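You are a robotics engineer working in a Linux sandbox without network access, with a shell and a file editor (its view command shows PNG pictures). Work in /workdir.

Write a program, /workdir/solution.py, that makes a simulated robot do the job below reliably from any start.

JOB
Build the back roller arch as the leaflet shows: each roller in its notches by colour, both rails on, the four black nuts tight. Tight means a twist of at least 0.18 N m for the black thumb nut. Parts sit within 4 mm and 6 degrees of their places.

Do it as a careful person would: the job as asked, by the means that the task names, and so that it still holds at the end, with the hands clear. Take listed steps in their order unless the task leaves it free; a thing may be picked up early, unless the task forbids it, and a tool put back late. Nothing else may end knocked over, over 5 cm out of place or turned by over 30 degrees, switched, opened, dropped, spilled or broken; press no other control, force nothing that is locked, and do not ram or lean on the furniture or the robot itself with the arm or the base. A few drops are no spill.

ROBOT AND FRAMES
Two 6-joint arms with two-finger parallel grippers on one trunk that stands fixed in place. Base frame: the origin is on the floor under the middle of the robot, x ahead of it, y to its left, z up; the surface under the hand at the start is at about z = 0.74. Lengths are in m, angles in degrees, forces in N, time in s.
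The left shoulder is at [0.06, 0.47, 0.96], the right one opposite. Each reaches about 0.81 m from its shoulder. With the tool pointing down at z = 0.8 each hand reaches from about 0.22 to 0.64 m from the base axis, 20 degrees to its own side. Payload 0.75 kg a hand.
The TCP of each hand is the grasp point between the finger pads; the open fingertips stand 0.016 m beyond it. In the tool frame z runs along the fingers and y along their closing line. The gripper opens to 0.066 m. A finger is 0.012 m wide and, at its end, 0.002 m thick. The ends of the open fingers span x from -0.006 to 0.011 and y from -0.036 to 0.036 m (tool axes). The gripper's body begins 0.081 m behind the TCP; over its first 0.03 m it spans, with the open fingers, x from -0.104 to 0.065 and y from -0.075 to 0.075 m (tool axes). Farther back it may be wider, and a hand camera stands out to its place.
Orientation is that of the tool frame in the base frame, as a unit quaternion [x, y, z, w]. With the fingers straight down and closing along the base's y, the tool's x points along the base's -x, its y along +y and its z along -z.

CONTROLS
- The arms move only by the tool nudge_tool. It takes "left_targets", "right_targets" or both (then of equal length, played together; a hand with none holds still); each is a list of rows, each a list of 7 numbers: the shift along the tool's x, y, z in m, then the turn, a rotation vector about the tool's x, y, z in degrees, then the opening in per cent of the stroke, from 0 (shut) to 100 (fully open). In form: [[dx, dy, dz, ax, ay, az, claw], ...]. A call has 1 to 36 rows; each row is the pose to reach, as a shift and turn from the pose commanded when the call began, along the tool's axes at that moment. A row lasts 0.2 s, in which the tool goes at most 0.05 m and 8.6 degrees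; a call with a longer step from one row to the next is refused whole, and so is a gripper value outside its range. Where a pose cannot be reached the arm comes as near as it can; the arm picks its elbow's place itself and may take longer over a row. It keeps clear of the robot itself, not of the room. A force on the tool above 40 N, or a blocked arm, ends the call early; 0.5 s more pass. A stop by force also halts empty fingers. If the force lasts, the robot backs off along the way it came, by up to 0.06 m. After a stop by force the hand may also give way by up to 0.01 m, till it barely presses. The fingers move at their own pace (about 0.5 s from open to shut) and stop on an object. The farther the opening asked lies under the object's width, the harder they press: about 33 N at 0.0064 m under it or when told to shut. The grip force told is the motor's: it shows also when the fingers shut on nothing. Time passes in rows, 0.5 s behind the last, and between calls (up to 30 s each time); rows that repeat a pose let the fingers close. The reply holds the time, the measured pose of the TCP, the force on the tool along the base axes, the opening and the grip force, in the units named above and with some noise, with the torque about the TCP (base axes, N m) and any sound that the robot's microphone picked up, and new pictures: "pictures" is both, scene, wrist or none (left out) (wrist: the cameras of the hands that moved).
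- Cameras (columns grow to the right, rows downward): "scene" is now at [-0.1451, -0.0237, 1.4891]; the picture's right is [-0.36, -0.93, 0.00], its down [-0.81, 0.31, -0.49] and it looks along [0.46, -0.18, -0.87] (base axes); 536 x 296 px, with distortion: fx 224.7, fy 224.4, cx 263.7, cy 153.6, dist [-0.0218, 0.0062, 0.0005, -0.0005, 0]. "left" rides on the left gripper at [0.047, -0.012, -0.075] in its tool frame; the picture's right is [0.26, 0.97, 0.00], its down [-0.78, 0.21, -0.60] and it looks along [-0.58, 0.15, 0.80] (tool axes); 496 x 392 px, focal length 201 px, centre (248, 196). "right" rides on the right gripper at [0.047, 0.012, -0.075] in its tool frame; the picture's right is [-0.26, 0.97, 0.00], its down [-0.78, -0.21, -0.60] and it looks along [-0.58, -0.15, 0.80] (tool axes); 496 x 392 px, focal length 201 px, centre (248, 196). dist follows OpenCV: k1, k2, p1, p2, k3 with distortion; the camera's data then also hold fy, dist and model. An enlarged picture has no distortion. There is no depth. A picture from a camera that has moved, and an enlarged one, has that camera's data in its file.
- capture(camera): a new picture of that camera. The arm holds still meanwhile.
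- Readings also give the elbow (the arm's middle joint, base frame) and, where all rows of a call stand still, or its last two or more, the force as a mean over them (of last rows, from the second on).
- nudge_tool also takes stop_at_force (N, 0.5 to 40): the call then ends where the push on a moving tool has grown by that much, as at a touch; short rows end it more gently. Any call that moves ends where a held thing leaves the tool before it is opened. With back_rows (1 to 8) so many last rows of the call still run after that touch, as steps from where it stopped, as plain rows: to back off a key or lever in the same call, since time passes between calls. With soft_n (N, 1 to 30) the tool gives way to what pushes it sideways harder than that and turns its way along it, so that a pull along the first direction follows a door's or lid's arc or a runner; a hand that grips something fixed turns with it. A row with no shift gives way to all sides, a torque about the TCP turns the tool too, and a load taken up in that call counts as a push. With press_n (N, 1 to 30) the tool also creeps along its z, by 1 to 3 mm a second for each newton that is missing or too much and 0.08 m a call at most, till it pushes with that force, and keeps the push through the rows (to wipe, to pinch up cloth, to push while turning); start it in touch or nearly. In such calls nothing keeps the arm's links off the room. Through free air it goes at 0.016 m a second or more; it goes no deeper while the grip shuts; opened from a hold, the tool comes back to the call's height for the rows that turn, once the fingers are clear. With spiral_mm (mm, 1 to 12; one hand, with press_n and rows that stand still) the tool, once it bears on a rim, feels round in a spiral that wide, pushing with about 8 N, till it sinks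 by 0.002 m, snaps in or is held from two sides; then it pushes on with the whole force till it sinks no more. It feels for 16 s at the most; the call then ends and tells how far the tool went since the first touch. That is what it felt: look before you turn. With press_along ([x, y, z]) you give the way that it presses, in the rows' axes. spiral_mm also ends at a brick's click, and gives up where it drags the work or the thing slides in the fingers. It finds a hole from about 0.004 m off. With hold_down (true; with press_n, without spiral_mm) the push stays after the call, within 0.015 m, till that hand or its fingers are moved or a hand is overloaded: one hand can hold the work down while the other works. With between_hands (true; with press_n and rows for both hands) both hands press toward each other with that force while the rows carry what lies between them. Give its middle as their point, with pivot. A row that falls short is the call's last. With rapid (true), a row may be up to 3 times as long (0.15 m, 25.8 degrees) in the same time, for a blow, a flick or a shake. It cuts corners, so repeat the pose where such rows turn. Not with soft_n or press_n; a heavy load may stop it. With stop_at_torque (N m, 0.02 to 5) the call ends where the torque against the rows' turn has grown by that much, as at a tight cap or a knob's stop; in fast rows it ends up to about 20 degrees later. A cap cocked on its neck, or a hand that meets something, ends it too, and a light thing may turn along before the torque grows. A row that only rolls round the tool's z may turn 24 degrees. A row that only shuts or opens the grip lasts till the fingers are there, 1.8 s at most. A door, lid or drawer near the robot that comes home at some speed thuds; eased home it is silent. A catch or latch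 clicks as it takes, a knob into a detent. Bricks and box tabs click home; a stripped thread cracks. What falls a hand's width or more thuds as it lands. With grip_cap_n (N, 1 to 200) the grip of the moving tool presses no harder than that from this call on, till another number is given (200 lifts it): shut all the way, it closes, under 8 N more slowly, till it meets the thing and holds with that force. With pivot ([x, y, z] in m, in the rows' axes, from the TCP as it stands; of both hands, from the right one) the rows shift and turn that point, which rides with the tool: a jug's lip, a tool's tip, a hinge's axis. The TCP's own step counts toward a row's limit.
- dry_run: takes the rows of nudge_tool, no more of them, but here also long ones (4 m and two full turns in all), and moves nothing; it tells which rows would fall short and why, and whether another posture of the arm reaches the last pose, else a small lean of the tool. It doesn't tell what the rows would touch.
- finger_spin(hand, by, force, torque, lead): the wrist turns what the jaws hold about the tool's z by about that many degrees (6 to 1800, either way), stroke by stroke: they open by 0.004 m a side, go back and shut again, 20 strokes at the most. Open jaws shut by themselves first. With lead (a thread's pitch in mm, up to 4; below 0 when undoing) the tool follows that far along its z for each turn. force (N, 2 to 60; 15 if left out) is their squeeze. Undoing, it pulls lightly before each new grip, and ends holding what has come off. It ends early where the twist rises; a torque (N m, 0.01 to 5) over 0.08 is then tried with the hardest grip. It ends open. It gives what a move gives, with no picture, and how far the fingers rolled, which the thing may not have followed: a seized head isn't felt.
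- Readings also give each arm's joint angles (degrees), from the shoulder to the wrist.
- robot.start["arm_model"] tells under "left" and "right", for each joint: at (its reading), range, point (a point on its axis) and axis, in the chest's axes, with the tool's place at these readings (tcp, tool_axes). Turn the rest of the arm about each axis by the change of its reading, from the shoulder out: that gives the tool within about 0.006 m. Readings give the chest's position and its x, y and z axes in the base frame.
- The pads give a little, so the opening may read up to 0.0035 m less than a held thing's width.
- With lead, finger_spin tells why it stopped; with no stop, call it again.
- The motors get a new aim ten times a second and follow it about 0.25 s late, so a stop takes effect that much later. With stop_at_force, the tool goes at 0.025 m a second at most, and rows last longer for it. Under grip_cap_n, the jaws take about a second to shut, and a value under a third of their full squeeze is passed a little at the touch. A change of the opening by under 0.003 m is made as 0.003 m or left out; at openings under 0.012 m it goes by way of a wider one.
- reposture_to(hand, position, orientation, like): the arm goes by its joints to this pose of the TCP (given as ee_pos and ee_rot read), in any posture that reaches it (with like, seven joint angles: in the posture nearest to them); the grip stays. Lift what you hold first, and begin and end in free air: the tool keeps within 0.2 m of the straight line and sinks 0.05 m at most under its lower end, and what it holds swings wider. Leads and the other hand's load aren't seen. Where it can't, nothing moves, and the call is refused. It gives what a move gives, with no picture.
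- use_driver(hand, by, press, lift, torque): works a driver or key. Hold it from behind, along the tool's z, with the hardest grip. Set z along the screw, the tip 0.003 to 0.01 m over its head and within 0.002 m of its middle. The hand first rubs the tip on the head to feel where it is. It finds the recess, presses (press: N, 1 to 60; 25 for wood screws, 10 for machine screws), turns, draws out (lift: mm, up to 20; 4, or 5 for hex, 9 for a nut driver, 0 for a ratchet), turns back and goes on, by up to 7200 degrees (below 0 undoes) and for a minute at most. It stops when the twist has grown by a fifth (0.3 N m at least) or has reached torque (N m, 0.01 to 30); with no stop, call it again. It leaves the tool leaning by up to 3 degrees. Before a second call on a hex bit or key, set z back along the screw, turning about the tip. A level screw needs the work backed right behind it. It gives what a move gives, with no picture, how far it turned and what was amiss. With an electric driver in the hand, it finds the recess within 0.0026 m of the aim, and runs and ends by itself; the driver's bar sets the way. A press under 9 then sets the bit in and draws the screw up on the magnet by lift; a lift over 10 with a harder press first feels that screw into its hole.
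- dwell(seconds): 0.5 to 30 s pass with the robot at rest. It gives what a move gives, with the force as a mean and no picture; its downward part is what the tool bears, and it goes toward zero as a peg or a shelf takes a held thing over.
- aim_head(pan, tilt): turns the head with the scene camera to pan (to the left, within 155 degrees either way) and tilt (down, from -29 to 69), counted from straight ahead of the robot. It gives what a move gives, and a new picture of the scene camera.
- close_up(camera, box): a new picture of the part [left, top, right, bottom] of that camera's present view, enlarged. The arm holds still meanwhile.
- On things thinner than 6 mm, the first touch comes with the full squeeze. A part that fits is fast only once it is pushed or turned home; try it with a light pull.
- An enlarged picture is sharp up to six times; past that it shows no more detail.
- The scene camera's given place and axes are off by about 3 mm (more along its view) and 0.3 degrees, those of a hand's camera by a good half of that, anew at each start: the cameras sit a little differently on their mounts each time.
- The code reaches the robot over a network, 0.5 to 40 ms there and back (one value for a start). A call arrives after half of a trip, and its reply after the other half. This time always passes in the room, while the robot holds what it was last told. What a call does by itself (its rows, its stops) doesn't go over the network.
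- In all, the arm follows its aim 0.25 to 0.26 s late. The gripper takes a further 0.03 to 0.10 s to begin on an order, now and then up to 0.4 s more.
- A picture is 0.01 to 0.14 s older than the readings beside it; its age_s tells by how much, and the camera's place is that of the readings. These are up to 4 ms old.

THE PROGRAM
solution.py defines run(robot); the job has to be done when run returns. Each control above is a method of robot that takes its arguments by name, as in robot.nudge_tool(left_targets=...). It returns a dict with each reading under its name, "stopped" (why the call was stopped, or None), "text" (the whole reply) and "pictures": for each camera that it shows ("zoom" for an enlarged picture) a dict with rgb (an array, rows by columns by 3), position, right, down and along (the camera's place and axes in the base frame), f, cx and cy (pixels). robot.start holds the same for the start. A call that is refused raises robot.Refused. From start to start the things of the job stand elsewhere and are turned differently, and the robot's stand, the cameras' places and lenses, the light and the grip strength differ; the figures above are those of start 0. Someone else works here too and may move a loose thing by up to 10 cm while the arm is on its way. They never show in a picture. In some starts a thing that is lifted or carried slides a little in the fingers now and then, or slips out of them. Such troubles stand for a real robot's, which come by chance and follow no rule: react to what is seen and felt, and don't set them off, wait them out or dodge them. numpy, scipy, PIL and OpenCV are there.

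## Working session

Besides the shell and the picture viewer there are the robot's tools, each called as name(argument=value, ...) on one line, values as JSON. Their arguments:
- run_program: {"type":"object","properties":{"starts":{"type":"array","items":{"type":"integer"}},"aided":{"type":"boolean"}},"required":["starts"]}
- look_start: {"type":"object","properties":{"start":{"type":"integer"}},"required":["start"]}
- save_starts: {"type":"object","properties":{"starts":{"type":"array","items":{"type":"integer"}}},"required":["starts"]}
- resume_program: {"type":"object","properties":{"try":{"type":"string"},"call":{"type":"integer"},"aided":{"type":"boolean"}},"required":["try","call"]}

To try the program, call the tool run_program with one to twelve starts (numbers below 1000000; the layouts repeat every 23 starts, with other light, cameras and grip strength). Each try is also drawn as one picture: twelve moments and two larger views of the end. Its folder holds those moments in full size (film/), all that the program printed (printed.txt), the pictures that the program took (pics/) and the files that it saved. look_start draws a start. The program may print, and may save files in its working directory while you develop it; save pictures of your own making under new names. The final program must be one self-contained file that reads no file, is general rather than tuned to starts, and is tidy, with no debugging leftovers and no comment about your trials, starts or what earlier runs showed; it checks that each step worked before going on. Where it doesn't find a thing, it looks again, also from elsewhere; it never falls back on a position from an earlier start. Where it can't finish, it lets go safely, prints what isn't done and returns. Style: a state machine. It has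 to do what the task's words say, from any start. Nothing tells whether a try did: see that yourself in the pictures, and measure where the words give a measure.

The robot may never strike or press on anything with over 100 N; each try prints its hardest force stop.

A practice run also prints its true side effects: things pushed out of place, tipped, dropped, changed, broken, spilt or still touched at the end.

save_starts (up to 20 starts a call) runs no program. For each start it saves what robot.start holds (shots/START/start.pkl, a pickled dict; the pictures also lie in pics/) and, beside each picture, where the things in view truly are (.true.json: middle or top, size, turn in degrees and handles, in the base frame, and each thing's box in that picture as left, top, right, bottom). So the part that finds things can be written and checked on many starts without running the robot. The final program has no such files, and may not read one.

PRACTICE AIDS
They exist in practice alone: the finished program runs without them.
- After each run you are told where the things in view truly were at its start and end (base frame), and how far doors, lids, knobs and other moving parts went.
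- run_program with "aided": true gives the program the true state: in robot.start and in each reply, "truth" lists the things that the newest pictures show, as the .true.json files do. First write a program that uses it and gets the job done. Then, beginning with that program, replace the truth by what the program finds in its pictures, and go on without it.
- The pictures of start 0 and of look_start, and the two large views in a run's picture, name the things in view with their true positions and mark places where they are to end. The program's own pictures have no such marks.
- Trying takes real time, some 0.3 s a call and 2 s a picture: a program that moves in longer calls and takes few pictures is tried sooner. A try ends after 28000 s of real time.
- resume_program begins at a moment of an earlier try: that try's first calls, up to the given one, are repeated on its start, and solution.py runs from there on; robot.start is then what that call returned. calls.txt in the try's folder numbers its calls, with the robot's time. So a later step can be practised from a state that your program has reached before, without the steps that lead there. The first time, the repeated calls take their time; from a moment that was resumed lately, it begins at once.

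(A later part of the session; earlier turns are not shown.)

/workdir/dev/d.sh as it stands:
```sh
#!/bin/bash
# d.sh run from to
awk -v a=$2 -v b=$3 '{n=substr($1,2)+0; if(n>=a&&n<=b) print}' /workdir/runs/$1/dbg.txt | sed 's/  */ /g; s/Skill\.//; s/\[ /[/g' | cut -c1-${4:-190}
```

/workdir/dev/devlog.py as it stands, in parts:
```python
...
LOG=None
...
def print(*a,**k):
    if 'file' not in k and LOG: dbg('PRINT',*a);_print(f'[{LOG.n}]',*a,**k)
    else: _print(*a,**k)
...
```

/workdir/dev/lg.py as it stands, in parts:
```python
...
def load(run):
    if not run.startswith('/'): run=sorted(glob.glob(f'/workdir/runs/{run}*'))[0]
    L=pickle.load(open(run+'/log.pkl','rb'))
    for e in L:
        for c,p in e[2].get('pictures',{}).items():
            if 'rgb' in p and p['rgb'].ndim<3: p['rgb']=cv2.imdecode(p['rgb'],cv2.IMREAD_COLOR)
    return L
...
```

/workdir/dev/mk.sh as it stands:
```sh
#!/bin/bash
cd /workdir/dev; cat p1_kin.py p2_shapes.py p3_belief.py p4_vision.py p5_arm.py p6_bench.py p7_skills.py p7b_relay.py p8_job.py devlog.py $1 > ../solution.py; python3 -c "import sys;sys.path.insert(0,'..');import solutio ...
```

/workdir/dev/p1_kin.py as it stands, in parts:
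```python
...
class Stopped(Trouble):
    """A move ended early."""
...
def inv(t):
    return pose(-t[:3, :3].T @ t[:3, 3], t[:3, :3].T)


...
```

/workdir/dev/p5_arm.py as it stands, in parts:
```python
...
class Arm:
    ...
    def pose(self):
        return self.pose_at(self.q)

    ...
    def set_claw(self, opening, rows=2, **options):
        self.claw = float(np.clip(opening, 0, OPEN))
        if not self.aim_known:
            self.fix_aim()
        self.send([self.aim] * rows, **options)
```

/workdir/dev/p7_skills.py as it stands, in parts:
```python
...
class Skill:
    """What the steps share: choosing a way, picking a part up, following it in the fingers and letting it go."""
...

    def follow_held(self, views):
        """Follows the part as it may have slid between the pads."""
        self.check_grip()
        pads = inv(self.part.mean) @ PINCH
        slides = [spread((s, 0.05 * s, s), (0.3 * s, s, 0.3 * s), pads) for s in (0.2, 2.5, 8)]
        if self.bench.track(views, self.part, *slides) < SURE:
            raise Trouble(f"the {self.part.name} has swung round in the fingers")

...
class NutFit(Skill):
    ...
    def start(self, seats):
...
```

```bash
cd /workdir/dev; grep -E "follow_held|plan|SEATED|tighten" ../runs/029_start52/dbg.txt | sed 's/Skill.//;s/follow_held//;s/in hand.*miss//' | cut -c1-90 | head -75; python3 res.py 026_start67 589
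```

```text
[0 t0] plan far rail left cost 2.79 grip 1 lean 11 11 
[11 t456]  [ nan 0.81]  [ 358.5 -126.1   12.4   61.   202.5    8.4]
[14 t467]  [0.76 0.77]  [-0.2  0.9 54.8 -0.2 -0.1 58.5]
[19 t476]  [0.79 0.81]  [-0.6 -1.  53.1 -0.7 -0.8 59.2]
[22 t480]  [0.83 0.72]  [-0.8 -1.2 30.8 -0.9 -1.8 35.4]
[26 t482]  [0.82 0.79]  [ 0.8 -0.8 25.3  0.8 -0.8 31.6]
[30 t485]  [0.82 0.77]  [ 0.3 -0.6 25.3  0.3 -0.7 30.3]
[33 t488]  [0.82 0.72]  [ 0.6 -2.7 21.3  0.4 -0.9 30. ]
[36 t490]  [0.81 0.73]  [-0.2 -1.8 21.4 -0.3  1.2 31.2]
[39 t493]  [0.84 0.68]  [-0.8  1.6 16.5 -1.1  1.  28.8]
[42 t495]  [0.83 0.73]  [ 0.  -0.3 13.5 -0.3 -1.2 28. ]
[45 t498]  [0.82 0.73]  [-0.1 -0.6 12.4 -0.4 -1.4 27. ]
[48 t500]  [0.82 0.72]  [ 0.5  1.7  9.9  0.2  0.1 25.6]
[51 t503]  [0.85 0.68]  [ 0.2 -0.8  5.6  0.2  0.3 12.1]
[54 t506]  [0.85 0.66]  [-0.6  0.8  5.9 -0.6 -0.1  4.9]
[59 t513] SEATED far rail [0.83 0.73] [-0.5  0.9  0.1 -0.1  0.  -0.1]
[59 t513] plan near rail right cost 10.28 grip 0 lean 6 6 
[70 t540]  [ nan 0.89]  [ 453.1  204.7    9.1   53.7 -118.2   10.1]
[73 t551]  [0.84 0.89]  [ 1.2  2.6 45.2  1.   0.4 56.7]
[77 t559]  [0.75 0.72]  [ 0.6 -0.6 54.3  0.6  0.6 57.2]
[80 t562]  [0.74 0.73]  [ 1.6 -0.4 29.1  1.5 -0.3 35.3]
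[84 t565]  [0.74 0.75]  [ 0.3  0.6 24.5  0.2  1.1 30.7]
[87 t567]  [0.76 0.7 ]  [ 0.1  1.7 17.4 -0.1  1.6 28.3]
[90 t570]  [0.72 0.73]  [ 0.4  0.  11.3  0.1  0.6 25.9]
[93 t573]  [0.74 0.69]  [ 0.6 -0.4  6.4  0.5 -0.2 12.2]
[96 t576]  [0.74 0.67]  [-0.5 -0.1  4.  -0.5 -0.1  4.1]
[101 t583] SEATED near rail [0.76 0.74] [ 0.1 -0.2  0.   0.3 -0.  -0.2]
[107 t599] plan far left nut left cost 1.39 grip 0 lean 1 1 120
[116 t621]  [0.74 0.84]  [ 85.7 -46.1  -3.1]
[117 t621]  [0.84 0.68]  [ 85.8 -45.9  -2.5]
[119 t626]  [0.82 0.78]  [-0.1 -0.3 31.8]
[121 t628]  [0.84 0.78]  [-1.  -0.4 23.8]
[127 t637]  [0.86 0.75]  [-0.1  0.2 15.4]
[130 t642]  [0.84 0.78]  [0.5 1.  4.9]
[240 t960] tighten [22 16 13  1 19 23 27 33]
[242 t963] SEATED far left nut [0.75 0.71] [-0.1  0.  -0.  -0.  -0.   0. ]
[243 t965] plan near left nut left cost 1.40 grip 0 lean 1 1 120
[253 t984]  [0.48 0.81]  [98.6 16.2 -2.7]
[254 t984]  [0.81 0.71]  [99.2 17.1 -0.5]
[256 t989]  [0.71 0.8 ]  [ 1.1  0.  30.9]
[258 t991]  [0.71 0.79]  [ 0.9  1.1 21.4]
[265 t1002]  [0.69 0.78]  [-0.5 -1.3 15.5]
[267 t1004]  [0.7 0.8]  [-0.  -0.1 15.2]
[270 t1008]  [0.71 0.74]  [ 0.4 -0.   4.7]
[388 t1334] tighten [23 26 23 19 10  6 14 21 28 28 38]
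[390 t1337] SEATED near left nut [0.71 0.71] [-0.1 -0.  -0.4  0.  -0.  -0. ]
[391 t1339] plan near right nut right cost 1.71 grip 0 lean 1 1 120
[408 t1373]  [ nan 0.81]  [-149.4  112.3   -0.5]
[409 t1373]  [0.81 0.65]  [-149.5  112.6    0. ]
[411 t1379]  [0.83 0.84]  [-4.2  1.1 30.2]
[413 t1381]  [0.82 0.83]  [-2.1  3.  19.8]
[420 t1392]  [0.84 0.83]  [-2.4  0.9 14.6]
[427 t1402]  [0.85 0.83]  [-1.1  3.6 11.7]
[435 t1414]  [0.83 0.84]  [ 0.4 -0.2 15.5]
[438 t1418]  [0.85 0.78]  [0.3 0.1 5.6]
[547 t1712] tighten [28 28 18 18 18 11 10 15 25 26 31]
[549 t1715] SEATED near right nut [0.81 0.82] [-0.1 -0.1  0.2 -0.  -0.   0. ]
[550 t1717] plan far right nut right cost 1.72 grip 0 lean 1 1 120
[559 t1732]  [ nan 0.81]  [-163.6   90.2    0.2]
[560 t1732]  [0.81 0.68]  [-163.6   90.4    0.6]
[562 t1738]  [0.79 0.79]  [-0.9 -1.1 33.4]
[564 t1740]  [0.82 0.79]  [-1.5 -0.3 21.2]
[571 t1751]  [0.84 0.76]  [-0.  -0.1 15. ]
[574 t1755]  [0.86 0.76]  [-0.1 -0.1  5.9]
[684 t2052] tighten [30 25 23 23 12 11 14 18 24 31 27]
[686 t2054] SEATED far right nut [0.81 0.79] [-0.1 -0.3  0.2  0.  -0.   0. ]
job states [8, 23, 39, 53, 72, 92, 111, 134, 156, 185, 197, 248, 312, 436, 589, 761, 902, 1149] -> resume at call 589
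```

resume_program(try="026_start67", call=589)

```text
start 67: the program ran to its end; ended at 2106 s after 352 calls; force stops 0; side effects: none; picture: runs/030_start67/film.png
truly, at the start (base frame, m): roller frame middle [0.543, -0.124, 0.771], turned 86.0 degrees; beige roller middle [0.366, -0.074, 0.768], turned -86.0 degrees; teal roller middle [0.379, -0.242, 0.768], turned -86.0 degrees; black roller middle [0.358, 0.037, 0.768], turned -86.0 degrees; black roller middle [0.375, -0.186, 0.768], turned -86.0 degrees; teal roller middle [0.362, -0.019, 0.768], turned -86.0 degrees; beige roller middle [0.371, -0.13, 0.768], turned -86.0 degrees; curved keeper rail middle [0.455, 0.1, 0.765], turned 0.0 degrees; curved keeper rail middle [0.433, -0.336, 0.765], turned 1.0 degrees; black thumb nut middle [0.316, 0.151, 0.747], turned -8.0 degrees; black thumb nut middle [0.622, 0.148, 0.747], turned 29.0 degrees; black thumb nut middle [0.402, -0.379, 0.747], turned 83.0 degrees; black thumb nut middle [0.507, -0.441, 0.747], turned -118.0 degrees; ribbed roller rest middle [0.368, -0.102, 0.745], turned -86.0 degrees; yellow plug middle [0.32, -0.518, 0.747], turned -90.0 degrees; green plug middle [0.355, -0.518, 0.747], turned -90.0 degrees
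truly, at the end (base frame, m): roller frame middle [0.482, -0.113, 0.771], turned 100.0 degrees; beige roller middle [0.46, 0.005, 0.767], turned -80.0 degrees; teal roller middle [0.495, -0.184, 0.784], turned -80.0 degrees; black roller middle [0.478, -0.089, 0.793], turned -80.0 degrees; black roller middle [0.486, -0.137, 0.793], turned -80.0 degrees; teal roller middle [0.469, -0.043, 0.785], turned -80.0 degrees; beige roller middle [0.505, -0.231, 0.767], turned -80.0 degrees; curved keeper rail middle [0.426, -0.123, 0.785], turned -80.0 degrees; curved keeper rail middle [0.538, -0.103, 0.785], turned 100.0 degrees; black thumb nut middle [0.397, 0.039, 0.776], turned 34.0 degrees; black thumb nut middle [0.507, 0.059, 0.776], turned 39.0 degrees; black thumb nut middle [0.457, -0.286, 0.776], turned 125.0 degrees; black thumb nut middle [0.567, -0.265, 0.776], turned -68.0 degrees; blue plug middle [0.285, -0.518, 0.747], turned -90.0 degrees; yellow plug middle [0.32, -0.518, 0.747], turned -90.0 degrees; green plug middle [0.355, -0.518, 0.747], turned -90.0 degrees
[352] The arch is built.
[352] t 2104.0 cpu 33
```

```bash
cd /workdir/dev; cat drops.py; grep -B2 -A9 -h "stopped.*left the tool" ../runs/02[46]*/dbg.txt | grep -v "finds\|sight\|PRINT" | sed 's/Skill.//;s/follow_held//;s/in hand.*miss//' | cut -c1-150
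```

```text
import sys
from lg import *
ims=[];lab=[]
for run in sys.argv[1:]:
    L=load(run)
    P=[i for i,e in enumerate(L) if e[0] in('capture','close_up')]
    for i,(n,kw,r) in enumerate(L):
        if r.get('stopped') and 'left the tool' in r['stopped']:
            side='left' if 'left_targets' in kw else 'right'
            print(run,i,r['stopped'][:30],len(kw[side+'_targets']),'rows; pos',L[i-1][2].get(side+'_ee_pos'),r[side+'_ee_pos'],'gap',r[side+'_finger_gap'],[l for l in r['text'].split('\n') if 'sound' in l or 'thud' in l])
            b=[p for p in P if p<i][-1];a=[p for p in P if p>i][:3]
            for p in [b]+a: ims.append(pic(L,p)['rgb']);lab.append(f'{run} {p}')
mont([cv2.resize(m,None,fx=496/m.shape[1],fy=496/m.shape[1]) for m in ims],4,labels=lab)
[55 t121] pick black roller right 21.30 [394.74 -74.7  768.87]
[56 t124]    !! stopped 56 stopped in row 11 (right hand): the held thing left the tool; the commanded pose is now the measured one
[64 t136] Bench.look_from_head missing ['black roller']
[70 t152] Bench.inspect black roller [386.66 -72.41 786.46] True [397. -76. 772.  -1.   1. -90.] tilt 1
[70 t152] plan right black roller right cost 2.17 grip 2 lean 10 30 
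--
[651 t996] pick rail left 15.10 [511.94 213.06 740.14]
[652 t998]    !! stopped 652 stopped in row 8 (left hand): the held thing left the tool; the commanded pose is now the measured one
[660 t1010] Bench.look_from_head missing ['rail']
[666 t1028] Bench.inspect rail [510.08 210.62 745.91] True [512. 211. 740.   1.  -0.  -1.] tilt 1
[666 t1028] plan near rail left cost 11.22 grip 3 lean 21 21 
--
[237 t468] pick beige roller left 21.60 [395.03 -36.13 770.09]
[238 t470]    !! stopped 238 stopped in row 6 (left hand): the held thing left the tool; the commanded pose is now the measured one
[246 t483] Bench.look_from_head missing ['beige roller']
[252 t500] Bench.inspect beige roller [391.1  -36.34 777.8 ] True [394. -38. 772.  -1.   1. -92.] tilt 1
[252 t500] plan left beige roller left cost 2.16 grip 2 lean 12 24 
```

```bash
cd /workdir/dev; cat > x_drop.py <<'E'
DROPS={}
_carry=Skill.carry
def carry(s,*stops):
    if not DROPS:
        rng=np.random.default_rng(int(np.asarray(LOG.start['pictures']['scene']['rgb']).sum()))
        DROPS.update(rng=rng,RollerFit=list(rng.permutation([1,1,0,0,0,0,0])),RailFit=list(rng.permutation([1,0])),NutFit=list(rng.permutation([1,0,0,0])))
    todo=DROPS.get(type(s).__name__)
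    if todo and todo.pop():
        arm=s.arm;share=DROPS['rng'].uniform(.1,.95)
        def follow(path,*a,**k):
            del arm.follow
            arm.follow(path[:max(1,int(share*len(path)))]);at=(s.part.pose[:3,3]*1000).round()
            arm.set_claw(arm.gap+.012,3);arm.set_claw(0,3)
            print('DROP',s.part.name,round(share,2),at,'in frame',(inv(s.frame.pose)@s.part.pose)[:3,3].round(3)*1000)
            raise Stopped('dropped')
        arm.follow=follow
    return _carry(s,*stops)
Skill.carry=carry
E
./mk.sh x_drop.py
```

```text
(no output)
```

run_program(starts=[70,71,73,74,76,77,79,80])

```text
start 70: the program ran to its end; ended at 2668 s after 1190 calls; force stops 0; side effects: none; picture: runs/031_start70/film.png
truly, at the start (base frame, m): roller frame middle [0.574, -0.106, 0.771], turned -89.0 degrees; beige roller middle [0.364, -0.069, 0.768], turned -90.0 degrees; teal roller middle [0.365, -0.237, 0.768], turned -90.0 degrees; black roller middle [0.363, 0.043, 0.768], turned -90.0 degrees; black roller middle [0.364, -0.181, 0.768], turned -90.0 degrees; teal roller middle [0.363, -0.013, 0.768], turned -90.0 degrees; beige roller middle [0.364, -0.125, 0.768], turned -90.0 degrees; curved keeper rail middle [0.513, 0.115, 0.765], turned 3.0 degrees; curved keeper rail middle [0.495, -0.358, 0.765], turned -13.0 degrees; black thumb nut middle [0.484, 0.171, 0.747], turned 135.0 degrees; black thumb nut middle [0.628, 0.168, 0.747], turned 179.0 degrees; black thumb nut middle [0.433, -0.444, 0.747], turned 111.0 degrees; black thumb nut middle [0.63, -0.45, 0.747], turned 137.0 degrees; ribbed roller rest middle [0.364, -0.097, 0.745], turned -90.0 degrees; yellow plug middle [0.37, -0.518, 0.747], turned -90.0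 degrees; blue plug middle [0.335, -0.518, 0.747], turned -90.0 degrees
truly, at the end (base frame, m): roller frame middle [0.464, -0.096, 0.771], turned -82.0 degrees; beige roller middle [0.448, 0.022, 0.767], turned -82.0 degrees; teal roller middle [0.474, -0.168, 0.784], turned -82.0 degrees; black roller middle [0.462, -0.073, 0.793], turned -82.0 degrees; black roller middle [0.468, -0.12, 0.793], turned -82.0 degrees; teal roller middle [0.454, -0.025, 0.784], turned -82.0 degrees; beige roller middle [0.483, -0.215, 0.767], turned -82.0 degrees; curved keeper rail middle [0.408, -0.104, 0.785], turned -82.0 degrees; curved keeper rail middle [0.52, -0.088, 0.785], turned 98.0 degrees; black thumb nut middle [0.385, 0.059, 0.776], turned 140.0 degrees; black thumb nut middle [0.495, 0.075, 0.776], turned -170.0 degrees; black thumb nut middle [0.432, -0.268, 0.776], turned 164.0 degrees; black thumb nut middle [0.543, -0.251, 0.776], turned 21.0 degrees; blue plug middle [0.335, -0.518, 0.747], turned -90.0 degrees; yellow plug middle [0.37, -0.518, 0.747], turned -90.0 degrees; green plug middle [0.405, -0.518, 0.747], turned -90.0 degrees
[119] DROP beige roller 0.26 [ 368. -129.  848.] in frame [-22. 133. 109.]
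[119] Trouble: dropped
[171] DROP beige roller 0.15 [ 335. -110.  849.] in frame [ -2. 165. 110.]
[171] Trouble: dropped
[283] DROP rail 0.41 [482.  37. 834.] in frame [136. -17.  95.]
[283] Trouble: dropped
[371] Trouble: the nut is not where it was
[594] DROP nut 0.94 [ 551. -271.  801.] in frame [-178.  -60.   61.]
[594] Trouble: dropped
[651] Trouble: a pose is out of reach
[1190] The arch is built.
[1190] t 2666.9 cpu 341

start 71: the program ran to its end; ended at 2580 s after 1172 calls; force stops 0; side effects: none; picture: runs/031_start71/film.png
truly, at the start (base frame, m): roller frame middle [0.609, -0.108, 0.771], turned -95.0 degrees; beige roller middle [0.411, -0.101, 0.768], turned -86.0 degrees; teal roller middle [0.422, -0.269, 0.768], turned -86.0 degrees; black roller middle [0.404, 0.011, 0.768], turned -86.0 degrees; black roller middle [0.418, -0.213, 0.768], turned -86.0 degrees; teal roller middle [0.407, -0.045, 0.768], turned -86.0 degrees; beige roller middle [0.415, -0.157, 0.768], turned -86.0 degrees; curved keeper rail middle [0.555, 0.1, 0.765], turned 0.0 degrees; curved keeper rail middle [0.535, -0.328, 0.765], turned 0.0 degrees; black thumb nut middle [0.401, 0.151, 0.747], turned 58.0 degrees; black thumb nut middle [0.683, 0.145, 0.747], turned 172.0 degrees; black thumb nut middle [0.432, -0.376, 0.747], turned 68.0 degrees; black thumb nut middle [0.49, -0.427, 0.747], turned -152.0 degrees; ribbed roller rest middle [0.413, -0.129, 0.745], turned -86.0 degrees; blue plug middle [0.385, -0.518, 0.747], turned -90.0 degrees; yellow plug middle [0.42, -0.518, 0.747], turned -90.0 degrees
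truly, at the end (base frame, m): roller frame middle [0.512, -0.114, 0.771], turned -81.0 degrees; beige roller middle [0.495, 0.004, 0.767], turned -81.0 degrees; teal roller middle [0.524, -0.186, 0.784], turned -81.0 degrees; black roller middle [0.511, -0.091, 0.793], turned -81.0 degrees; black roller middle [0.518, -0.138, 0.793], turned -81.0 degrees; teal roller middle [0.502, -0.044, 0.785], turned -81.0 degrees; beige roller middle [0.533, -0.233, 0.767], turned 99.0 degrees; curved keeper rail middle [0.456, -0.124, 0.785], turned -81.0 degrees; curved keeper rail middle [0.568, -0.105, 0.785], turned 99.0 degrees; black thumb nut middle [0.431, 0.039, 0.776], turned 96.0 degrees; black thumb nut middle [0.541, 0.057, 0.776], turned -119.0 degrees; black thumb nut middle [0.483, -0.286, 0.776], turned 120.0 degrees; black thumb nut middle [0.594, -0.268, 0.776], turned -113.0 degrees; blue plug middle [0.385, -0.518, 0.747], turned -90.0 degrees; yellow plug middle [0.42, -0.518, 0.747], turned -90.0 degrees; green plug middle [0.455, -0.518, 0.747], turned -90.0 degrees
[103] DROP teal roller 0.83 [ 535. -201.  833.] in frame [-83.  17.  93.]
[103] Trouble: dropped
[190] DROP beige roller 0.89 [ 554. -238.  854.] in frame [-121.   -1.  114.]
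[190] Trouble: dropped
[357] DROP rail 0.4 [525.  35. 836.] in frame [150. -11.  96.]
[357] Trouble: dropped
[879] DROP nut 0.8 [580.  71. 802.] in frame [181. -79.  62.]
[879] Trouble: dropped
[908] Trouble: the nut is not between the fingers
[1172] The arch is built.
[1172] t 2578.9 cpu 212

start 73: the program ran to its end; ended at 882 s after 476 calls; force stops 1, the hardest at 40 N; side effects: none; picture: runs/031_start73/film.png
truly, at the start (base frame, m): roller frame middle [0.589, -0.122, 0.771], turned -87.0 degrees; beige roller middle [0.368, -0.088, 0.768], turned -89.0 degrees; teal roller middle [0.37, -0.256, 0.768], turned -89.0 degrees; black roller middle [0.366, 0.024, 0.768], turned -89.0 degrees; black roller middle [0.37, -0.2, 0.768], turned -89.0 degrees; teal roller middle [0.367, -0.032, 0.768], turned -89.0 degrees; beige roller middle [0.369, -0.144, 0.768], turned -89.0 degrees; curved keeper rail middle [0.491, 0.093, 0.765], turned 2.0 degrees; curved keeper rail middle [0.51, -0.352, 0.765], turned 2.0 degrees; black thumb nut middle [0.366, 0.148, 0.747], turned -49.0 degrees; black thumb nut middle [0.655, 0.145, 0.747], turned 37.0 degrees; black thumb nut middle [0.515, -0.431, 0.747], turned -41.0 degrees; black thumb nut middle [0.611, -0.431, 0.747], turned -140.0 degrees; ribbed roller rest middle [0.368, -0.116, 0.745], turned -89.0 degrees; blue plug middle [0.335, -0.518, 0.747], turned -90.0 degrees; yellow plug middle [0.37, -0.518, 0.747], turned -90.0 degrees
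truly, at the end (base frame, m): roller frame middle [0.485, -0.101, 0.771], turned -83.0 degrees; beige roller middle [0.473, 0.019, 0.767], turned -83.0 degrees; teal roller middle [0.494, -0.173, 0.784], turned -83.0 degrees; black roller middle [0.481, -0.077, 0.793], turned -83.0 degrees; black roller middle [0.487, -0.125, 0.793], turned -83.0 degrees; teal roller middle [0.478, -0.03, 0.784], turned 97.0 degrees; beige roller middle [0.5, -0.221, 0.767], turned 97.0 degrees; curved keeper rail middle [0.367, -0.067, 0.758], turned -78.0 degrees; curved keeper rail middle [0.54, -0.095, 0.785], turned 96.0 degrees; black thumb nut middle [0.366, 0.148, 0.747], turned -49.0 degrees; black thumb nut middle [0.655, 0.145, 0.747], turned 37.0 degrees; black thumb nut middle [0.515, -0.431, 0.747], turned -41.0 degrees; black thumb nut middle [0.611, -0.431, 0.747], turned -140.0 degrees; blue plug middle [0.335, -0.518, 0.747], turned -90.0 degrees; yellow plug middle [0.37, -0.518, 0.747], turned -90.0 degrees; green plug middle [0.405, -0.518, 0.747], turned -90.0 degrees
[88] DROP teal roller 0.95 [ 498. -190.  831.] in frame [-74.   5.  92.]
[88] Trouble: dropped
[182] DROP beige roller 0.63 [ 461. -205.  852.] in frame [-89.  44. 113.]
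[182] Trouble: dropped
[248] Trouble: stopped in row 16 (left hand): the held thing left the tool; the commanded pose is now the measured one
[272] Trouble: stopped in row 8 (left hand): the force on the tool passed its limit at 40 N (the readings are from after the stop); the commanded pose is now the measured one
[274] Trouble: stopped in row 7 (left hand): the arm was blocked; the commanded pose is now the measured one
[434] DROP rail 0.65 [381. -47. 834.] in frame [63. 96. 94.]
[434] Trouble: dropped
[447] Trouble: no way to reach the next place
[452] Trouble: no way to reach the next place
[456] Trouble: no way to reach the next place
[460] Trouble: no way to reach the next place
[464] Trouble: no way to reach the next place
[468] Trouble: no way to reach the next place
[472] Trouble: no way to reach the next place
[476] Trouble: no way to reach the next place
[476] Not done: near rail, far left nut, far right nut, near left nut, near right nut
[476] t 880.6 cpu 171

start 74: the program ran to its end; ended at 208 s after 116 calls; force stops 0; side effects: none; picture: runs/031_start74/film.png
truly, at the start (base frame, m): roller frame middle [0.599, 0.038, 0.771], turned -100.0 degrees; beige roller middle [0.406, 0.075, 0.768], turned -95.0 degrees; teal roller middle [0.391, -0.092, 0.768], turned -95.0 degrees; black roller middle [0.417, 0.187, 0.768], turned -95.0 degrees; black roller middle [0.396, -0.036, 0.768], turned -95.0 degrees; teal roller middle [0.411, 0.131, 0.768], turned -95.0 degrees; beige roller middle [0.401, 0.019, 0.768], turned -95.0 degrees; curved keeper rail middle [0.496, 0.256, 0.765], turned 0.0 degrees; curved keeper rail middle [0.522, -0.19, 0.765], turned 0.0 degrees; black thumb nut middle [0.358, 0.301, 0.747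], turned 148.0 degrees; black thumb nut middle [0.617, 0.311, 0.747], turned 122.0 degrees; black thumb nut middle [0.471, -0.285, 0.747], turned 65.0 degrees; black thumb nut middle [0.582, -0.232, 0.747], turned -50.0 degrees; ribbed roller rest middle [0.404, 0.047, 0.745], turned -95.0 degrees; blue plug middle [0.335, -0.368, 0.747], turned -90.0 degrees; yellow plug middle [0.37, -0.368, 0.747], turned -90.0 degrees
truly, at the end (base frame, m): roller frame middle [0.544, 0.031, 0.771], turned -94.0 degrees; beige roller middle [0.406, 0.075, 0.768], turned -95.0 degrees; teal roller middle [0.391, -0.092, 0.768], turned -95.0 degrees; black roller middle [0.41, 0.265, 0.762], turned -77.0 degrees; black roller middle [0.396, -0.036, 0.768], turned -95.0 degrees; teal roller middle [0.411, 0.131, 0.768], turned -95.0 degrees; beige roller middle [0.401, 0.019, 0.768], turned -95.0 degrees; curved keeper rail middle [0.494, 0.293, 0.748], turned -5.0 degrees; curved keeper rail middle [0.522, -0.19, 0.765], turned 0.0 degrees; black thumb nut middle [0.355, 0.309, 0.747], turned 154.0 degrees; black thumb nut middle [0.617, 0.311, 0.747], turned 122.0 degrees; black thumb nut middle [0.471, -0.285, 0.747], turned 65.0 degrees; black thumb nut middle [0.582, -0.232, 0.747], turned -50.0 degrees; blue plug middle [0.335, -0.368, 0.747], turned -90.0 degrees; yellow plug middle [0.37, -0.368, 0.747], turned -90.0 degrees; green plug middle [0.405, -0.368, 0.747], turned -90.0 degrees
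[68] DROP black roller 0.46 [468. 146. 842.] in frame [105.  87. 102.]
[68] Trouble: dropped
[87] Trouble: no way to reach the next place
[92] Trouble: no way to reach the next place
[96] Trouble: no way to reach the next place
[100] Trouble: no way to reach the next place
[104] Trouble: no way to reach the next place
[108] Trouble: no way to reach the next place
[112] Trouble: no way to reach the next place
[116] Trouble: no way to reach the next place
[116] Not done: left black roller, right black roller, left teal roller, right teal roller, left beige roller, right beige roller, far rail, near rail, far left nut, far right nut, near left nut, near right nut
[116] t 206.1 cpu 62

start 76: the program ran to its end; ended at 852 s after 444 calls; force stops 0; side effects: none; picture: runs/031_start76/film.png
truly, at the start (base frame, m): roller frame middle [0.58, -0.074, 0.771], turned -97.0 degrees; beige roller middle [0.391, -0.037, 0.768], turned -91.0 degrees; teal roller middle [0.388, -0.205, 0.768], turned -91.0 degrees; black roller middle [0.394, 0.075, 0.768], turned -91.0 degrees; black roller middle [0.389, -0.149, 0.768], turned -91.0 degrees; teal roller middle [0.393, 0.019, 0.768], turned -91.0 degrees; beige roller middle [0.39, -0.093, 0.768], turned -91.0 degrees; curved keeper rail middle [0.523, 0.147, 0.765], turned 1.0 degrees; curved keeper rail middle [0.494, -0.301, 0.765], turned 2.0 degrees; black thumb nut middle [0.443, 0.206, 0.747], turned -162.0 degrees; black thumb nut middle [0.662, 0.205, 0.747], turned -149.0 degrees; black thumb nut middle [0.473, -0.362, 0.747], turned 100.0 degrees; black thumb nut middle [0.743, -0.296, 0.747], turned -178.0 degrees; ribbed roller rest middle [0.391, -0.065, 0.745], turned -91.0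 degrees; blue plug middle [0.335, -0.468, 0.747], turned -90.0 degrees; yellow plug middle [0.37, -0.468, 0.747], turned -90.0 degrees
truly, at the end (base frame, m): roller frame middle [0.511, -0.065, 0.771], turned -84.0 degrees; beige roller middle [0.499, 0.054, 0.767], turned -83.0 degrees; teal roller middle [0.521, -0.136, 0.784], turned -84.0 degrees; black roller middle [0.509, -0.041, 0.793], turned -83.0 degrees; black roller middle [0.514, -0.089, 0.793], turned -84.0 degrees; teal roller middle [0.501, 0.007, 0.785], turned 97.0 degrees; beige roller middle [0.526, -0.184, 0.767], turned -84.0 degrees; curved keeper rail middle [0.405, -0.049, 0.758], turned -84.0 degrees; curved keeper rail middle [0.567, -0.058, 0.785], turned 96.0 degrees; black thumb nut middle [0.443, 0.206, 0.747], turned -162.0 degrees; black thumb nut middle [0.662, 0.205, 0.747], turned -149.0 degrees; black thumb nut middle [0.473, -0.362, 0.747], turned 100.0 degrees; black thumb nut middle [0.743, -0.296, 0.747], turned -178.0 degrees; blue plug middle [0.335, -0.468, 0.747], turned -90.0 degrees; yellow plug middle [0.37, -0.468, 0.747], turned -90.0 degrees; green plug middle [0.405, -0.468, 0.747], turned -90.0 degrees
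[96] DROP black roller 0.74 [495.  -9. 841.] in frame [ 59.  41. 101.]
[96] Trouble: dropped
[187] DROP teal roller 0.61 [464.  14. 829.] in frame [79. 74. 93.]
[187] Trouble: dropped
[402] DROP rail 0.87 [432. -41. 835.] in frame [26. 77. 97.]
[402] Trouble: dropped
[415] Trouble: no way to reach the next place
[420] Trouble: no way to reach the next place
[424] Trouble: no way to reach the next place
[428] Trouble: no way to reach the next place
[432] Trouble: no way to reach the next place
[436] Trouble: no way to reach the next place
[440] Trouble: no way to reach the next place
[444] Trouble: no way to reach the next place
[444] Not done: near rail, far left nut, far right nut, near left nut, near right nut
[444] t 850.4 cpu 157

start 77: the program ran to its end; ended at 2509 s after 1071 calls; force stops 0; side effects: arch nut on the floor; picture: runs/031_start77/film.png
truly, at the start (base frame, m): roller frame middle [0.563, -0.124, 0.771], turned -82.0 degrees; beige roller middle [0.357, -0.072, 0.768], turned -89.0 degrees; teal roller middle [0.36, -0.24, 0.768], turned -89.0 degrees; black roller middle [0.356, 0.04, 0.768], turned -89.0 degrees; black roller middle [0.359, -0.184, 0.768], turned -89.0 degrees; teal roller middle [0.357, -0.016, 0.768], turned -89.0 degrees; beige roller middle [0.358, -0.128, 0.768], turned -89.0 degrees; curved keeper rail middle [0.51, 0.102, 0.765], turned 0.0 degrees; curved keeper rail middle [0.488, -0.334, 0.765], turned 0.0 degrees; black thumb nut middle [0.409, 0.166, 0.747], turned -96.0 degrees; black thumb nut middle [0.47, 0.142, 0.747], turned 3.0 degrees; black thumb nut middle [0.495, -0.423, 0.747], turned 83.0 degrees; black thumb nut middle [0.653, -0.412, 0.747], turned 175.0 degrees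; ribbed roller rest middle [0.358, -0.1, 0.745], turned -89.0 degrees; blue plug middle [0.335, -0.518, 0.747], turned -90.0 degrees; yellow plug middle [0.37, -0.518, 0.747], turned -90.0 degrees
truly, at the end (base frame, m): roller frame middle [0.47, -0.101, 0.771], turned -84.0 degrees; beige roller middle [0.456, 0.018, 0.767], turned -84.0 degrees; teal roller middle [0.48, -0.172, 0.784], turned -84.0 degrees; black roller middle [0.468, -0.077, 0.793], turned -84.0 degrees; black roller middle [0.471, -0.125, 0.793], turned 96.0 degrees; teal roller middle [0.463, -0.03, 0.784], turned -84.0 degrees; beige roller middle [0.483, -0.22, 0.767], turned -84.0 degrees; curved keeper rail middle [0.413, -0.107, 0.785], turned -84.0 degrees; curved keeper rail middle [0.525, -0.094, 0.785], turned 96.0 degrees; black thumb nut middle [0.396, 0.057, 0.776], turned -133.0 degrees; black thumb nut middle [0.433, -0.271, 0.776], turned 25.0 degrees; black thumb nut middle [0.653, -0.412, 0.747], turned 175.0 degrees; blue plug middle [0.335, -0.518, 0.747], turned -90.0 degrees; yellow plug middle [0.37, -0.518, 0.747], turned -90.0 degrees; green plug middle [0.405, -0.518, 0.747], turned -90.0 degrees; orange plug middle [0.44, -0.518, 0.747], turned -90.0 degrees
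[67] DROP black roller 0.81 [ 466. -154.  844.] in frame [-37.  32. 108.]
[67] Trouble: dropped
[90] Trouble: stopped in row 9 (right hand): the held thing left the tool; the commanded pose is now the measured one
[207] DROP teal roller 0.53 [412. -26. 829.] in frame [80. 97. 90.]
[207] Trouble: dropped
[400] DROP rail 0.55 [442. -17. 835.] in frame [92. 25. 95.]
[400] Trouble: dropped
[837] DROP nut 0.74 [505.  89. 802.] in frame [188. -53.  61.]
[837] Trouble: dropped
[896] Trouble: the nut is not where it was
[910] Trouble: the nut is not where it was
[965] Trouble: the nut is not where it was
[978] Trouble: the nut is not where it was
[1009] Trouble: the nut is not where it was
[1025] Trouble: the nut is not where it was
[1054] Trouble: the nut is not where it was
[1070] Trouble: the nut is not where it was
[1071] Not done: far left nut, far right nut
[1071] t 2509.4 cpu 615

start 79: the program ran to its end; ended at 839 s after 428 calls; force stops 0; side effects: none; picture: runs/031_start79/film.png
truly, at the start (base frame, m): roller frame middle [0.543, -0.01, 0.771], turned -91.0 degrees; beige roller middle [0.385, 0.009, 0.768], turned -92.0 degrees; teal roller middle [0.378, -0.159, 0.768], turned -92.0 degrees; black roller middle [0.39, 0.121, 0.768], turned -92.0 degrees; black roller middle [0.38, -0.103, 0.768], turned -92.0 degrees; teal roller middle [0.387, 0.065, 0.768], turned -92.0 degrees; beige roller middle [0.383, -0.047, 0.768], turned -92.0 degrees; curved keeper rail middle [0.498, 0.21, 0.765], turned 0.0 degrees; curved keeper rail middle [0.559, -0.218, 0.765], turned -1.0 degrees; black thumb nut middle [0.328, 0.257, 0.747], turned -9.0 degrees; black thumb nut middle [0.62, 0.279, 0.747], turned -81.0 degrees; black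 thumb nut middle [0.399, -0.288, 0.747], turned -129.0 degrees; black thumb nut middle [0.52, -0.284, 0.747], turned 157.0 degrees; ribbed roller rest middle [0.384, -0.019, 0.745], turned -92.0 degrees
truly, at the end (base frame, m): roller frame middle [0.501, -0.007, 0.771], turned -89.0 degrees; beige roller middle [0.498, 0.112, 0.767], turned 91.0 degrees; teal roller middle [0.502, -0.079, 0.784], turned -89.0 degrees; black roller middle [0.502, 0.016, 0.793], turned -89.0 degrees; black roller middle [0.5, -0.032, 0.793], turned -89.0 degrees; teal roller middle [0.498, 0.064, 0.784], turned -89.0 degrees; beige roller middle [0.504, -0.128, 0.767], turned -89.0 degrees; curved keeper rail middle [0.498, 0.21, 0.765], turned 0.0 degrees; curved keeper rail middle [0.641, -0.039, 0.758], turned 63.0 degrees; black thumb nut middle [0.328, 0.257, 0.747], turned -9.0 degrees; black thumb nut middle [0.399, -0.288, 0.747], turned -129.0 degrees; black thumb nut middle [0.52, -0.284, 0.747], turned 157.0 degrees; blue plug middle [0.335, -0.418, 0.747], turned -90.0 degrees; yellow plug middle [0.37, -0.418, 0.747], turned -90.0 degrees; green plug middle [0.405, -0.418, 0.747], turned -90.0 degrees; orange plug middle [0.44, -0.418, 0.747], turned -90.0 degrees
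[59] Trouble: stopped in row 10 (right hand): the held thing left the tool; the commanded pose is now the measured one
[110] DROP black roller 0.54 [457.  75. 841.] in frame [ 77.  81. 101.]
[110] Trouble: dropped
[255] DROP beige roller 0.68 [493.  84. 851.] in frame [ 88.  45. 112.]
[255] Trouble: dropped
[283] Trouble: stopped in row 5 (left hand): the held thing left the tool; the commanded pose is now the measured one
[386] Trouble: the rail is not between the fingers
[399] Trouble: no way to reach the next place
[404] Trouble: no way to reach the next place
[408] Trouble: no way to reach the next place
[412] Trouble: no way to reach the next place
[416] Trouble: no way to reach the next place
[420] Trouble: no way to reach the next place
[424] Trouble: no way to reach the next place
[428] Trouble: no way to reach the next place
[428] Not done: far rail, near rail, far left nut, far right nut, near left nut, near right nut
[428] t 836.9 cpu 156

start 80: the program ran to its end; ended at 2438 s after 1103 calls; force stops 0; side effects: none; picture: runs/031_start80/film.png
truly, at the start (base frame, m): roller frame middle [0.559, -0.125, 0.771], turned -95.0 degrees; beige roller middle [0.358, -0.102, 0.768], turned -88.0 degrees; teal roller middle [0.363, -0.27, 0.768], turned -88.0 degrees; black roller middle [0.354, 0.01, 0.768], turned -88.0 degrees; black roller middle [0.361, -0.214, 0.768], turned -88.0 degrees; teal roller middle [0.356, -0.046, 0.768], turned -88.0 degrees; beige roller middle [0.359, -0.158, 0.768], turned -88.0 degrees; curved keeper rail middle [0.484, 0.104, 0.765], turned -1.0 degrees; curved keeper rail middle [0.498, -0.343, 0.765], turned -1.0 degrees; black thumb nut middle [0.463, 0.149, 0.747], turned -151.0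 degrees; black thumb nut middle [0.682, 0.149, 0.747], turned 41.0 degrees; black thumb nut middle [0.379, -0.411, 0.747], turned 95.0 degrees; black thumb nut middle [0.582, -0.42, 0.747], turned 62.0 degrees; ribbed roller rest middle [0.359, -0.13, 0.745], turned -88.0 degrees; blue plug middle [0.335, -0.518, 0.747], turned -90.0 degrees; yellow plug middle [0.37, -0.518, 0.747], turned -90.0 degrees
truly, at the end (base frame, m): roller frame middle [0.471, -0.111, 0.771], turned -84.0 degrees; beige roller middle [0.457, 0.008, 0.767], turned -84.0 degrees; teal roller middle [0.479, -0.182, 0.784], turned -84.0 degrees; black roller middle [0.468, -0.087, 0.793], turned -84.0 degrees; black roller middle [0.473, -0.134, 0.793], turned -84.0 degrees; teal roller middle [0.462, -0.04, 0.785], turned -84.0 degrees; beige roller middle [0.484, -0.23, 0.767], turned -84.0 degrees; curved keeper rail middle [0.527, -0.105, 0.785], turned -84.0 degrees; curved keeper rail middle [0.415, -0.116, 0.785], turned 96.0 degrees; black thumb nut middle [0.398, 0.048, 0.776], turned 115.0 degrees; black thumb nut middle [0.51, 0.059, 0.776], turned 48.0 degrees; black thumb nut middle [0.432, -0.281, 0.776], turned 151.0 degrees; black thumb nut middle [0.543, -0.269, 0.776], turned 110.0 degrees; blue plug middle [0.335, -0.518, 0.747], turned -90.0 degrees; yellow plug middle [0.37, -0.518, 0.747], turned -90.0 degrees; green plug middle [0.405, -0.518, 0.747], turned -90.0 degrees
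[89] DROP black roller 0.94 [504. -87. 842.] in frame [ 28.   4. 102.]
[89] Trouble: dropped
[227] DROP beige roller 0.91 [505.   5. 845.] in frame [120.   0. 106.]
[227] Trouble: dropped
[317] DROP rail 0.71 [ 333. -191.  834.] in frame [-65. 159.  93.]
[317] Trouble: dropped
[856] DROP nut 0.79 [553.  81. 800.] in frame [180. -91.  60.]
[856] Trouble: dropped
[875] Trouble: the nut is not where it was
[1103] The arch is built.
[1103] t 2436.5 cpu 218
```

```bash
cd /workdir/dev; ./d.sh 031_start73 232 345 260 | sed 's/Skill.//;s/follow_held/fh/' | cut -c1-230 | head -50; python3 -c "
from lg import *
L=load('031_start73');print([(i,e[0][:3]) for i,e in enumerate(L) if 244<i<290 and e[0] in('capture','close_up')])"
```

```text
[232 t449] SEATED right beige roller [0.82 0.84] [-0.2 0.2 2.1 1.8 -0. 0.3]
[232 t449] plan left beige roller left cost 2.51 grip 2 lean 17 24 
[236 t465] sight beige roller [0.82 0.82]
[238 t469] sight beige roller [0.83 0.8 ]
[245 t480] pick beige roller left 19.10 [364.68 -86.22 769.51]
[247 t483] fh [0.82 0.89] in hand [3.25 -0.13 -0.99] d [0.5 -2.9 -0.9 1.3 0.1 0.2] miss [-91.8 140.8 49.8 -91.2 140.8 51.6]
[248 t487] !! stopped 248 stopped in row 16 (left hand): the held thing left the tool; the commanded pose is now the measured one
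[248 t487] PRINT Trouble: stopped in row 16 (left hand): the held thing left the tool; the commanded pose is now the measured one
[254 t500] finds 254 beige roller [(0.78, [497, 9, 779], 4), (0.64, [477, 9, 801], 86), (0.58, [336, -486, 801], 50), (0.53, [415, 15, 856], 61)]
[255 t500] finds 255 beige roller [(0.76, [491, 9, 786], 5), (0.6, [471, 9, 811], 83), (0.58, [466, 11, 788], 49), (0.54, [448, 11, 808], 48)]
[256 t500] finds 256 beige roller [(0.59, [470, 9, 809], 87), (0.58, [469, 9, 810], 86), (0.56, [444, 11, 812], 48), (0.55, [436, 11, 821], 49)]
[256 t500] Bench.look_from_head missing ['beige roller']
[259 t512] finds 259 beige roller [(0.92, [501, 12, 776], 4), (0.91, [500, 12, 776], 5), (0.9, [501, 12, 776], 5), (0.31, [490, 2, 760], 43)]
[262 t517] Bench.inspect beige roller [469.87 9.28 808.83] True [502. 13. 776. 4. 3. 84.] tilt 5
[262 t517] plan beige roller left cost 5.11 grip 3 lean 28 11 
[264 t527] sight beige roller [0.8 0.81]
[266 t530] sight beige roller [0.84 0.78]
[269 t535] pick beige roller left 20.30 [503.89 9.81 772.96]
[271 t537] fh [0.85 0.84] in hand [1.52 0.03 -3.79] d [-0.3 0.4 -0.7 0.4 0.1 0.5] miss [0.]
[272 t540] !! stopped 272 stopped in row 8 (left hand): the force on the tool passed its limit at 40 N (the readings are from after the stop); the commanded pose is now the measured one
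[272 t540] PRINT Trouble: stopped in row 8 (left hand): the force on the tool passed its limit at 40 N (the readings are from after the stop); the commanded pose is now the measured one
[274 t543] !! stopped 274 stopped in row 7 (left hand): the arm was blocked; the commanded pose is now the measured one
[274 t543] PRINT Trouble: stopped in row 7 (left hand): the arm was blocked; the commanded pose is now the measured one
[281 t556] finds 281 beige roller [(0.76, [459, 26, 783], 6), (0.75, [452, 26, 791], 8), (0.65, [399, 25, 826], 50), (0.62, [431, 25, 787], 52)]
[282 t556] finds 282 beige roller [(0.77, [452, 26, 792], 6), (0.77, [463, 26, 778], 2), (0.56, [438, 25, 807], 90), (0.56, [428, 26, 792], 51)]
[283 t556] finds 283 beige roller [(0.79, [459, 26, 783], 4), (0.55, [420, 25, 800], 51), (0.51, [425, 25, 796], 132), (0.47, [437, 26, 781], 51)]
[283 t556] Bench.look_from_head missing ['beige roller']
[286 t570] finds 286 beige roller [(0.9, [466, 30, 776], 4), (0.89, [466, 30, 776], 4), (0.52, [457, 13, 767], 25), (0.51, [443, 43, 799], 59)]
[289 t575] Bench.inspect beige roller [459.12 26.03 783.25] True [467. 30. 775. -2. 5. -91.] tilt 5
[289 t575] plan beige roller right cost 12.26 grip 20 lean 37 41 
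[293 t593] sight beige roller [0.78 0.88]
[295 t596] sight beige roller [0.82 0.91]
[300 t604] pick beige roller right 42.40 [467.23 27.74 773.13]
[302 t606] fh [0.81 0.87] in hand [-17.72 -0.17 20.74] d [0. 0.5 -0.7 0. -0.1 0.1] miss [0.]
[304 t614] fh [nan 0.81] in hand [-17.92 -0.22 20.78] d [0. 0.2 0.1 0.1 -0.1 -0. ] miss [0.]
[306 t617] fh [0.73 0.86] in hand [-18.01 -0.2 20.61] d [-0. -0. 0.1 0.1 0. 0. ] miss [0.]
[310 t625] plan left beige roller right cost 10.22 grip 7 lean 33 38 
[312 t629] sight beige roller [0.83 0.89]
[314 t632] sight beige roller [0.76 0.93]
[321 t644] pick beige roller right 42.40 [362.64 -254.87 768.65]
[323 t647] fh [nan 0.85] in hand [-21.09 0.45 15.1 ] d [-0.3 0.5 -0.3 0.1 0. 0.5] miss [-259. 136.7 50. -264.7 136.8 50.1]
[325 t654] fh [0.77 0.89] in hand [-21.03 0.49 15.13] d [-0. -0. -0. 0. 0. 0.] miss [-0.1 -1.3 47.1 0.2 -1.3 47.1]
[327 t657] fh [0.83 0.89] in hand [-20.98 0.5 15.11] d [-0. -0.1 -0. -0.1 0. -0. ] miss [-0.2 -0.2 19.6 -0.3 -0.2 19.1]
[329 t660] fh [0.79 0.87] in hand [-20.99 0.52 14.93] d [-0. -0.1 0.2 0.1 0. 0. ] miss [2.7 -1.3 8.7 2.9 -1.3 9.3]
[331 t662] fh [0.81 0.89] in hand [-20.93 0.54 14.87] d [-0. -0.1 0. -0.1 0. 0. ] miss [2.2 -0.8 7.1 3.3 -0.8 8. ]
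[333 t664] fh [0.81 0.87] in hand [-20.82 0.55 14.95] d [0. -0. -0.1 -0.3 0. -0. ] miss [2.1 -0.8 7. 3.3 -0.8 8. ]
[339 t673] fh [0.8 0.91] in hand [-20.82 0.53 15.1 ] d [0. 0.1 -0.1 0. -0. -0. ] miss [0.8 -2.8 24.4 0.9 -2.8 25. ]
[(247, 'cap'), (254, 'clo'), (255, 'clo'), (256, 'clo'), (258, 'cap'), (259, 'clo'), (261, 'cap'), (262, 'clo'), (264, 'cap'), (266, 'cap'), (268, 'cap'), (271, 'cap'), (281, 'clo'), (282, 'clo'), (283, 'clo'), (285, 'cap'), (286, 'clo'), (288, 'cap'), (289, 'clo')]
```

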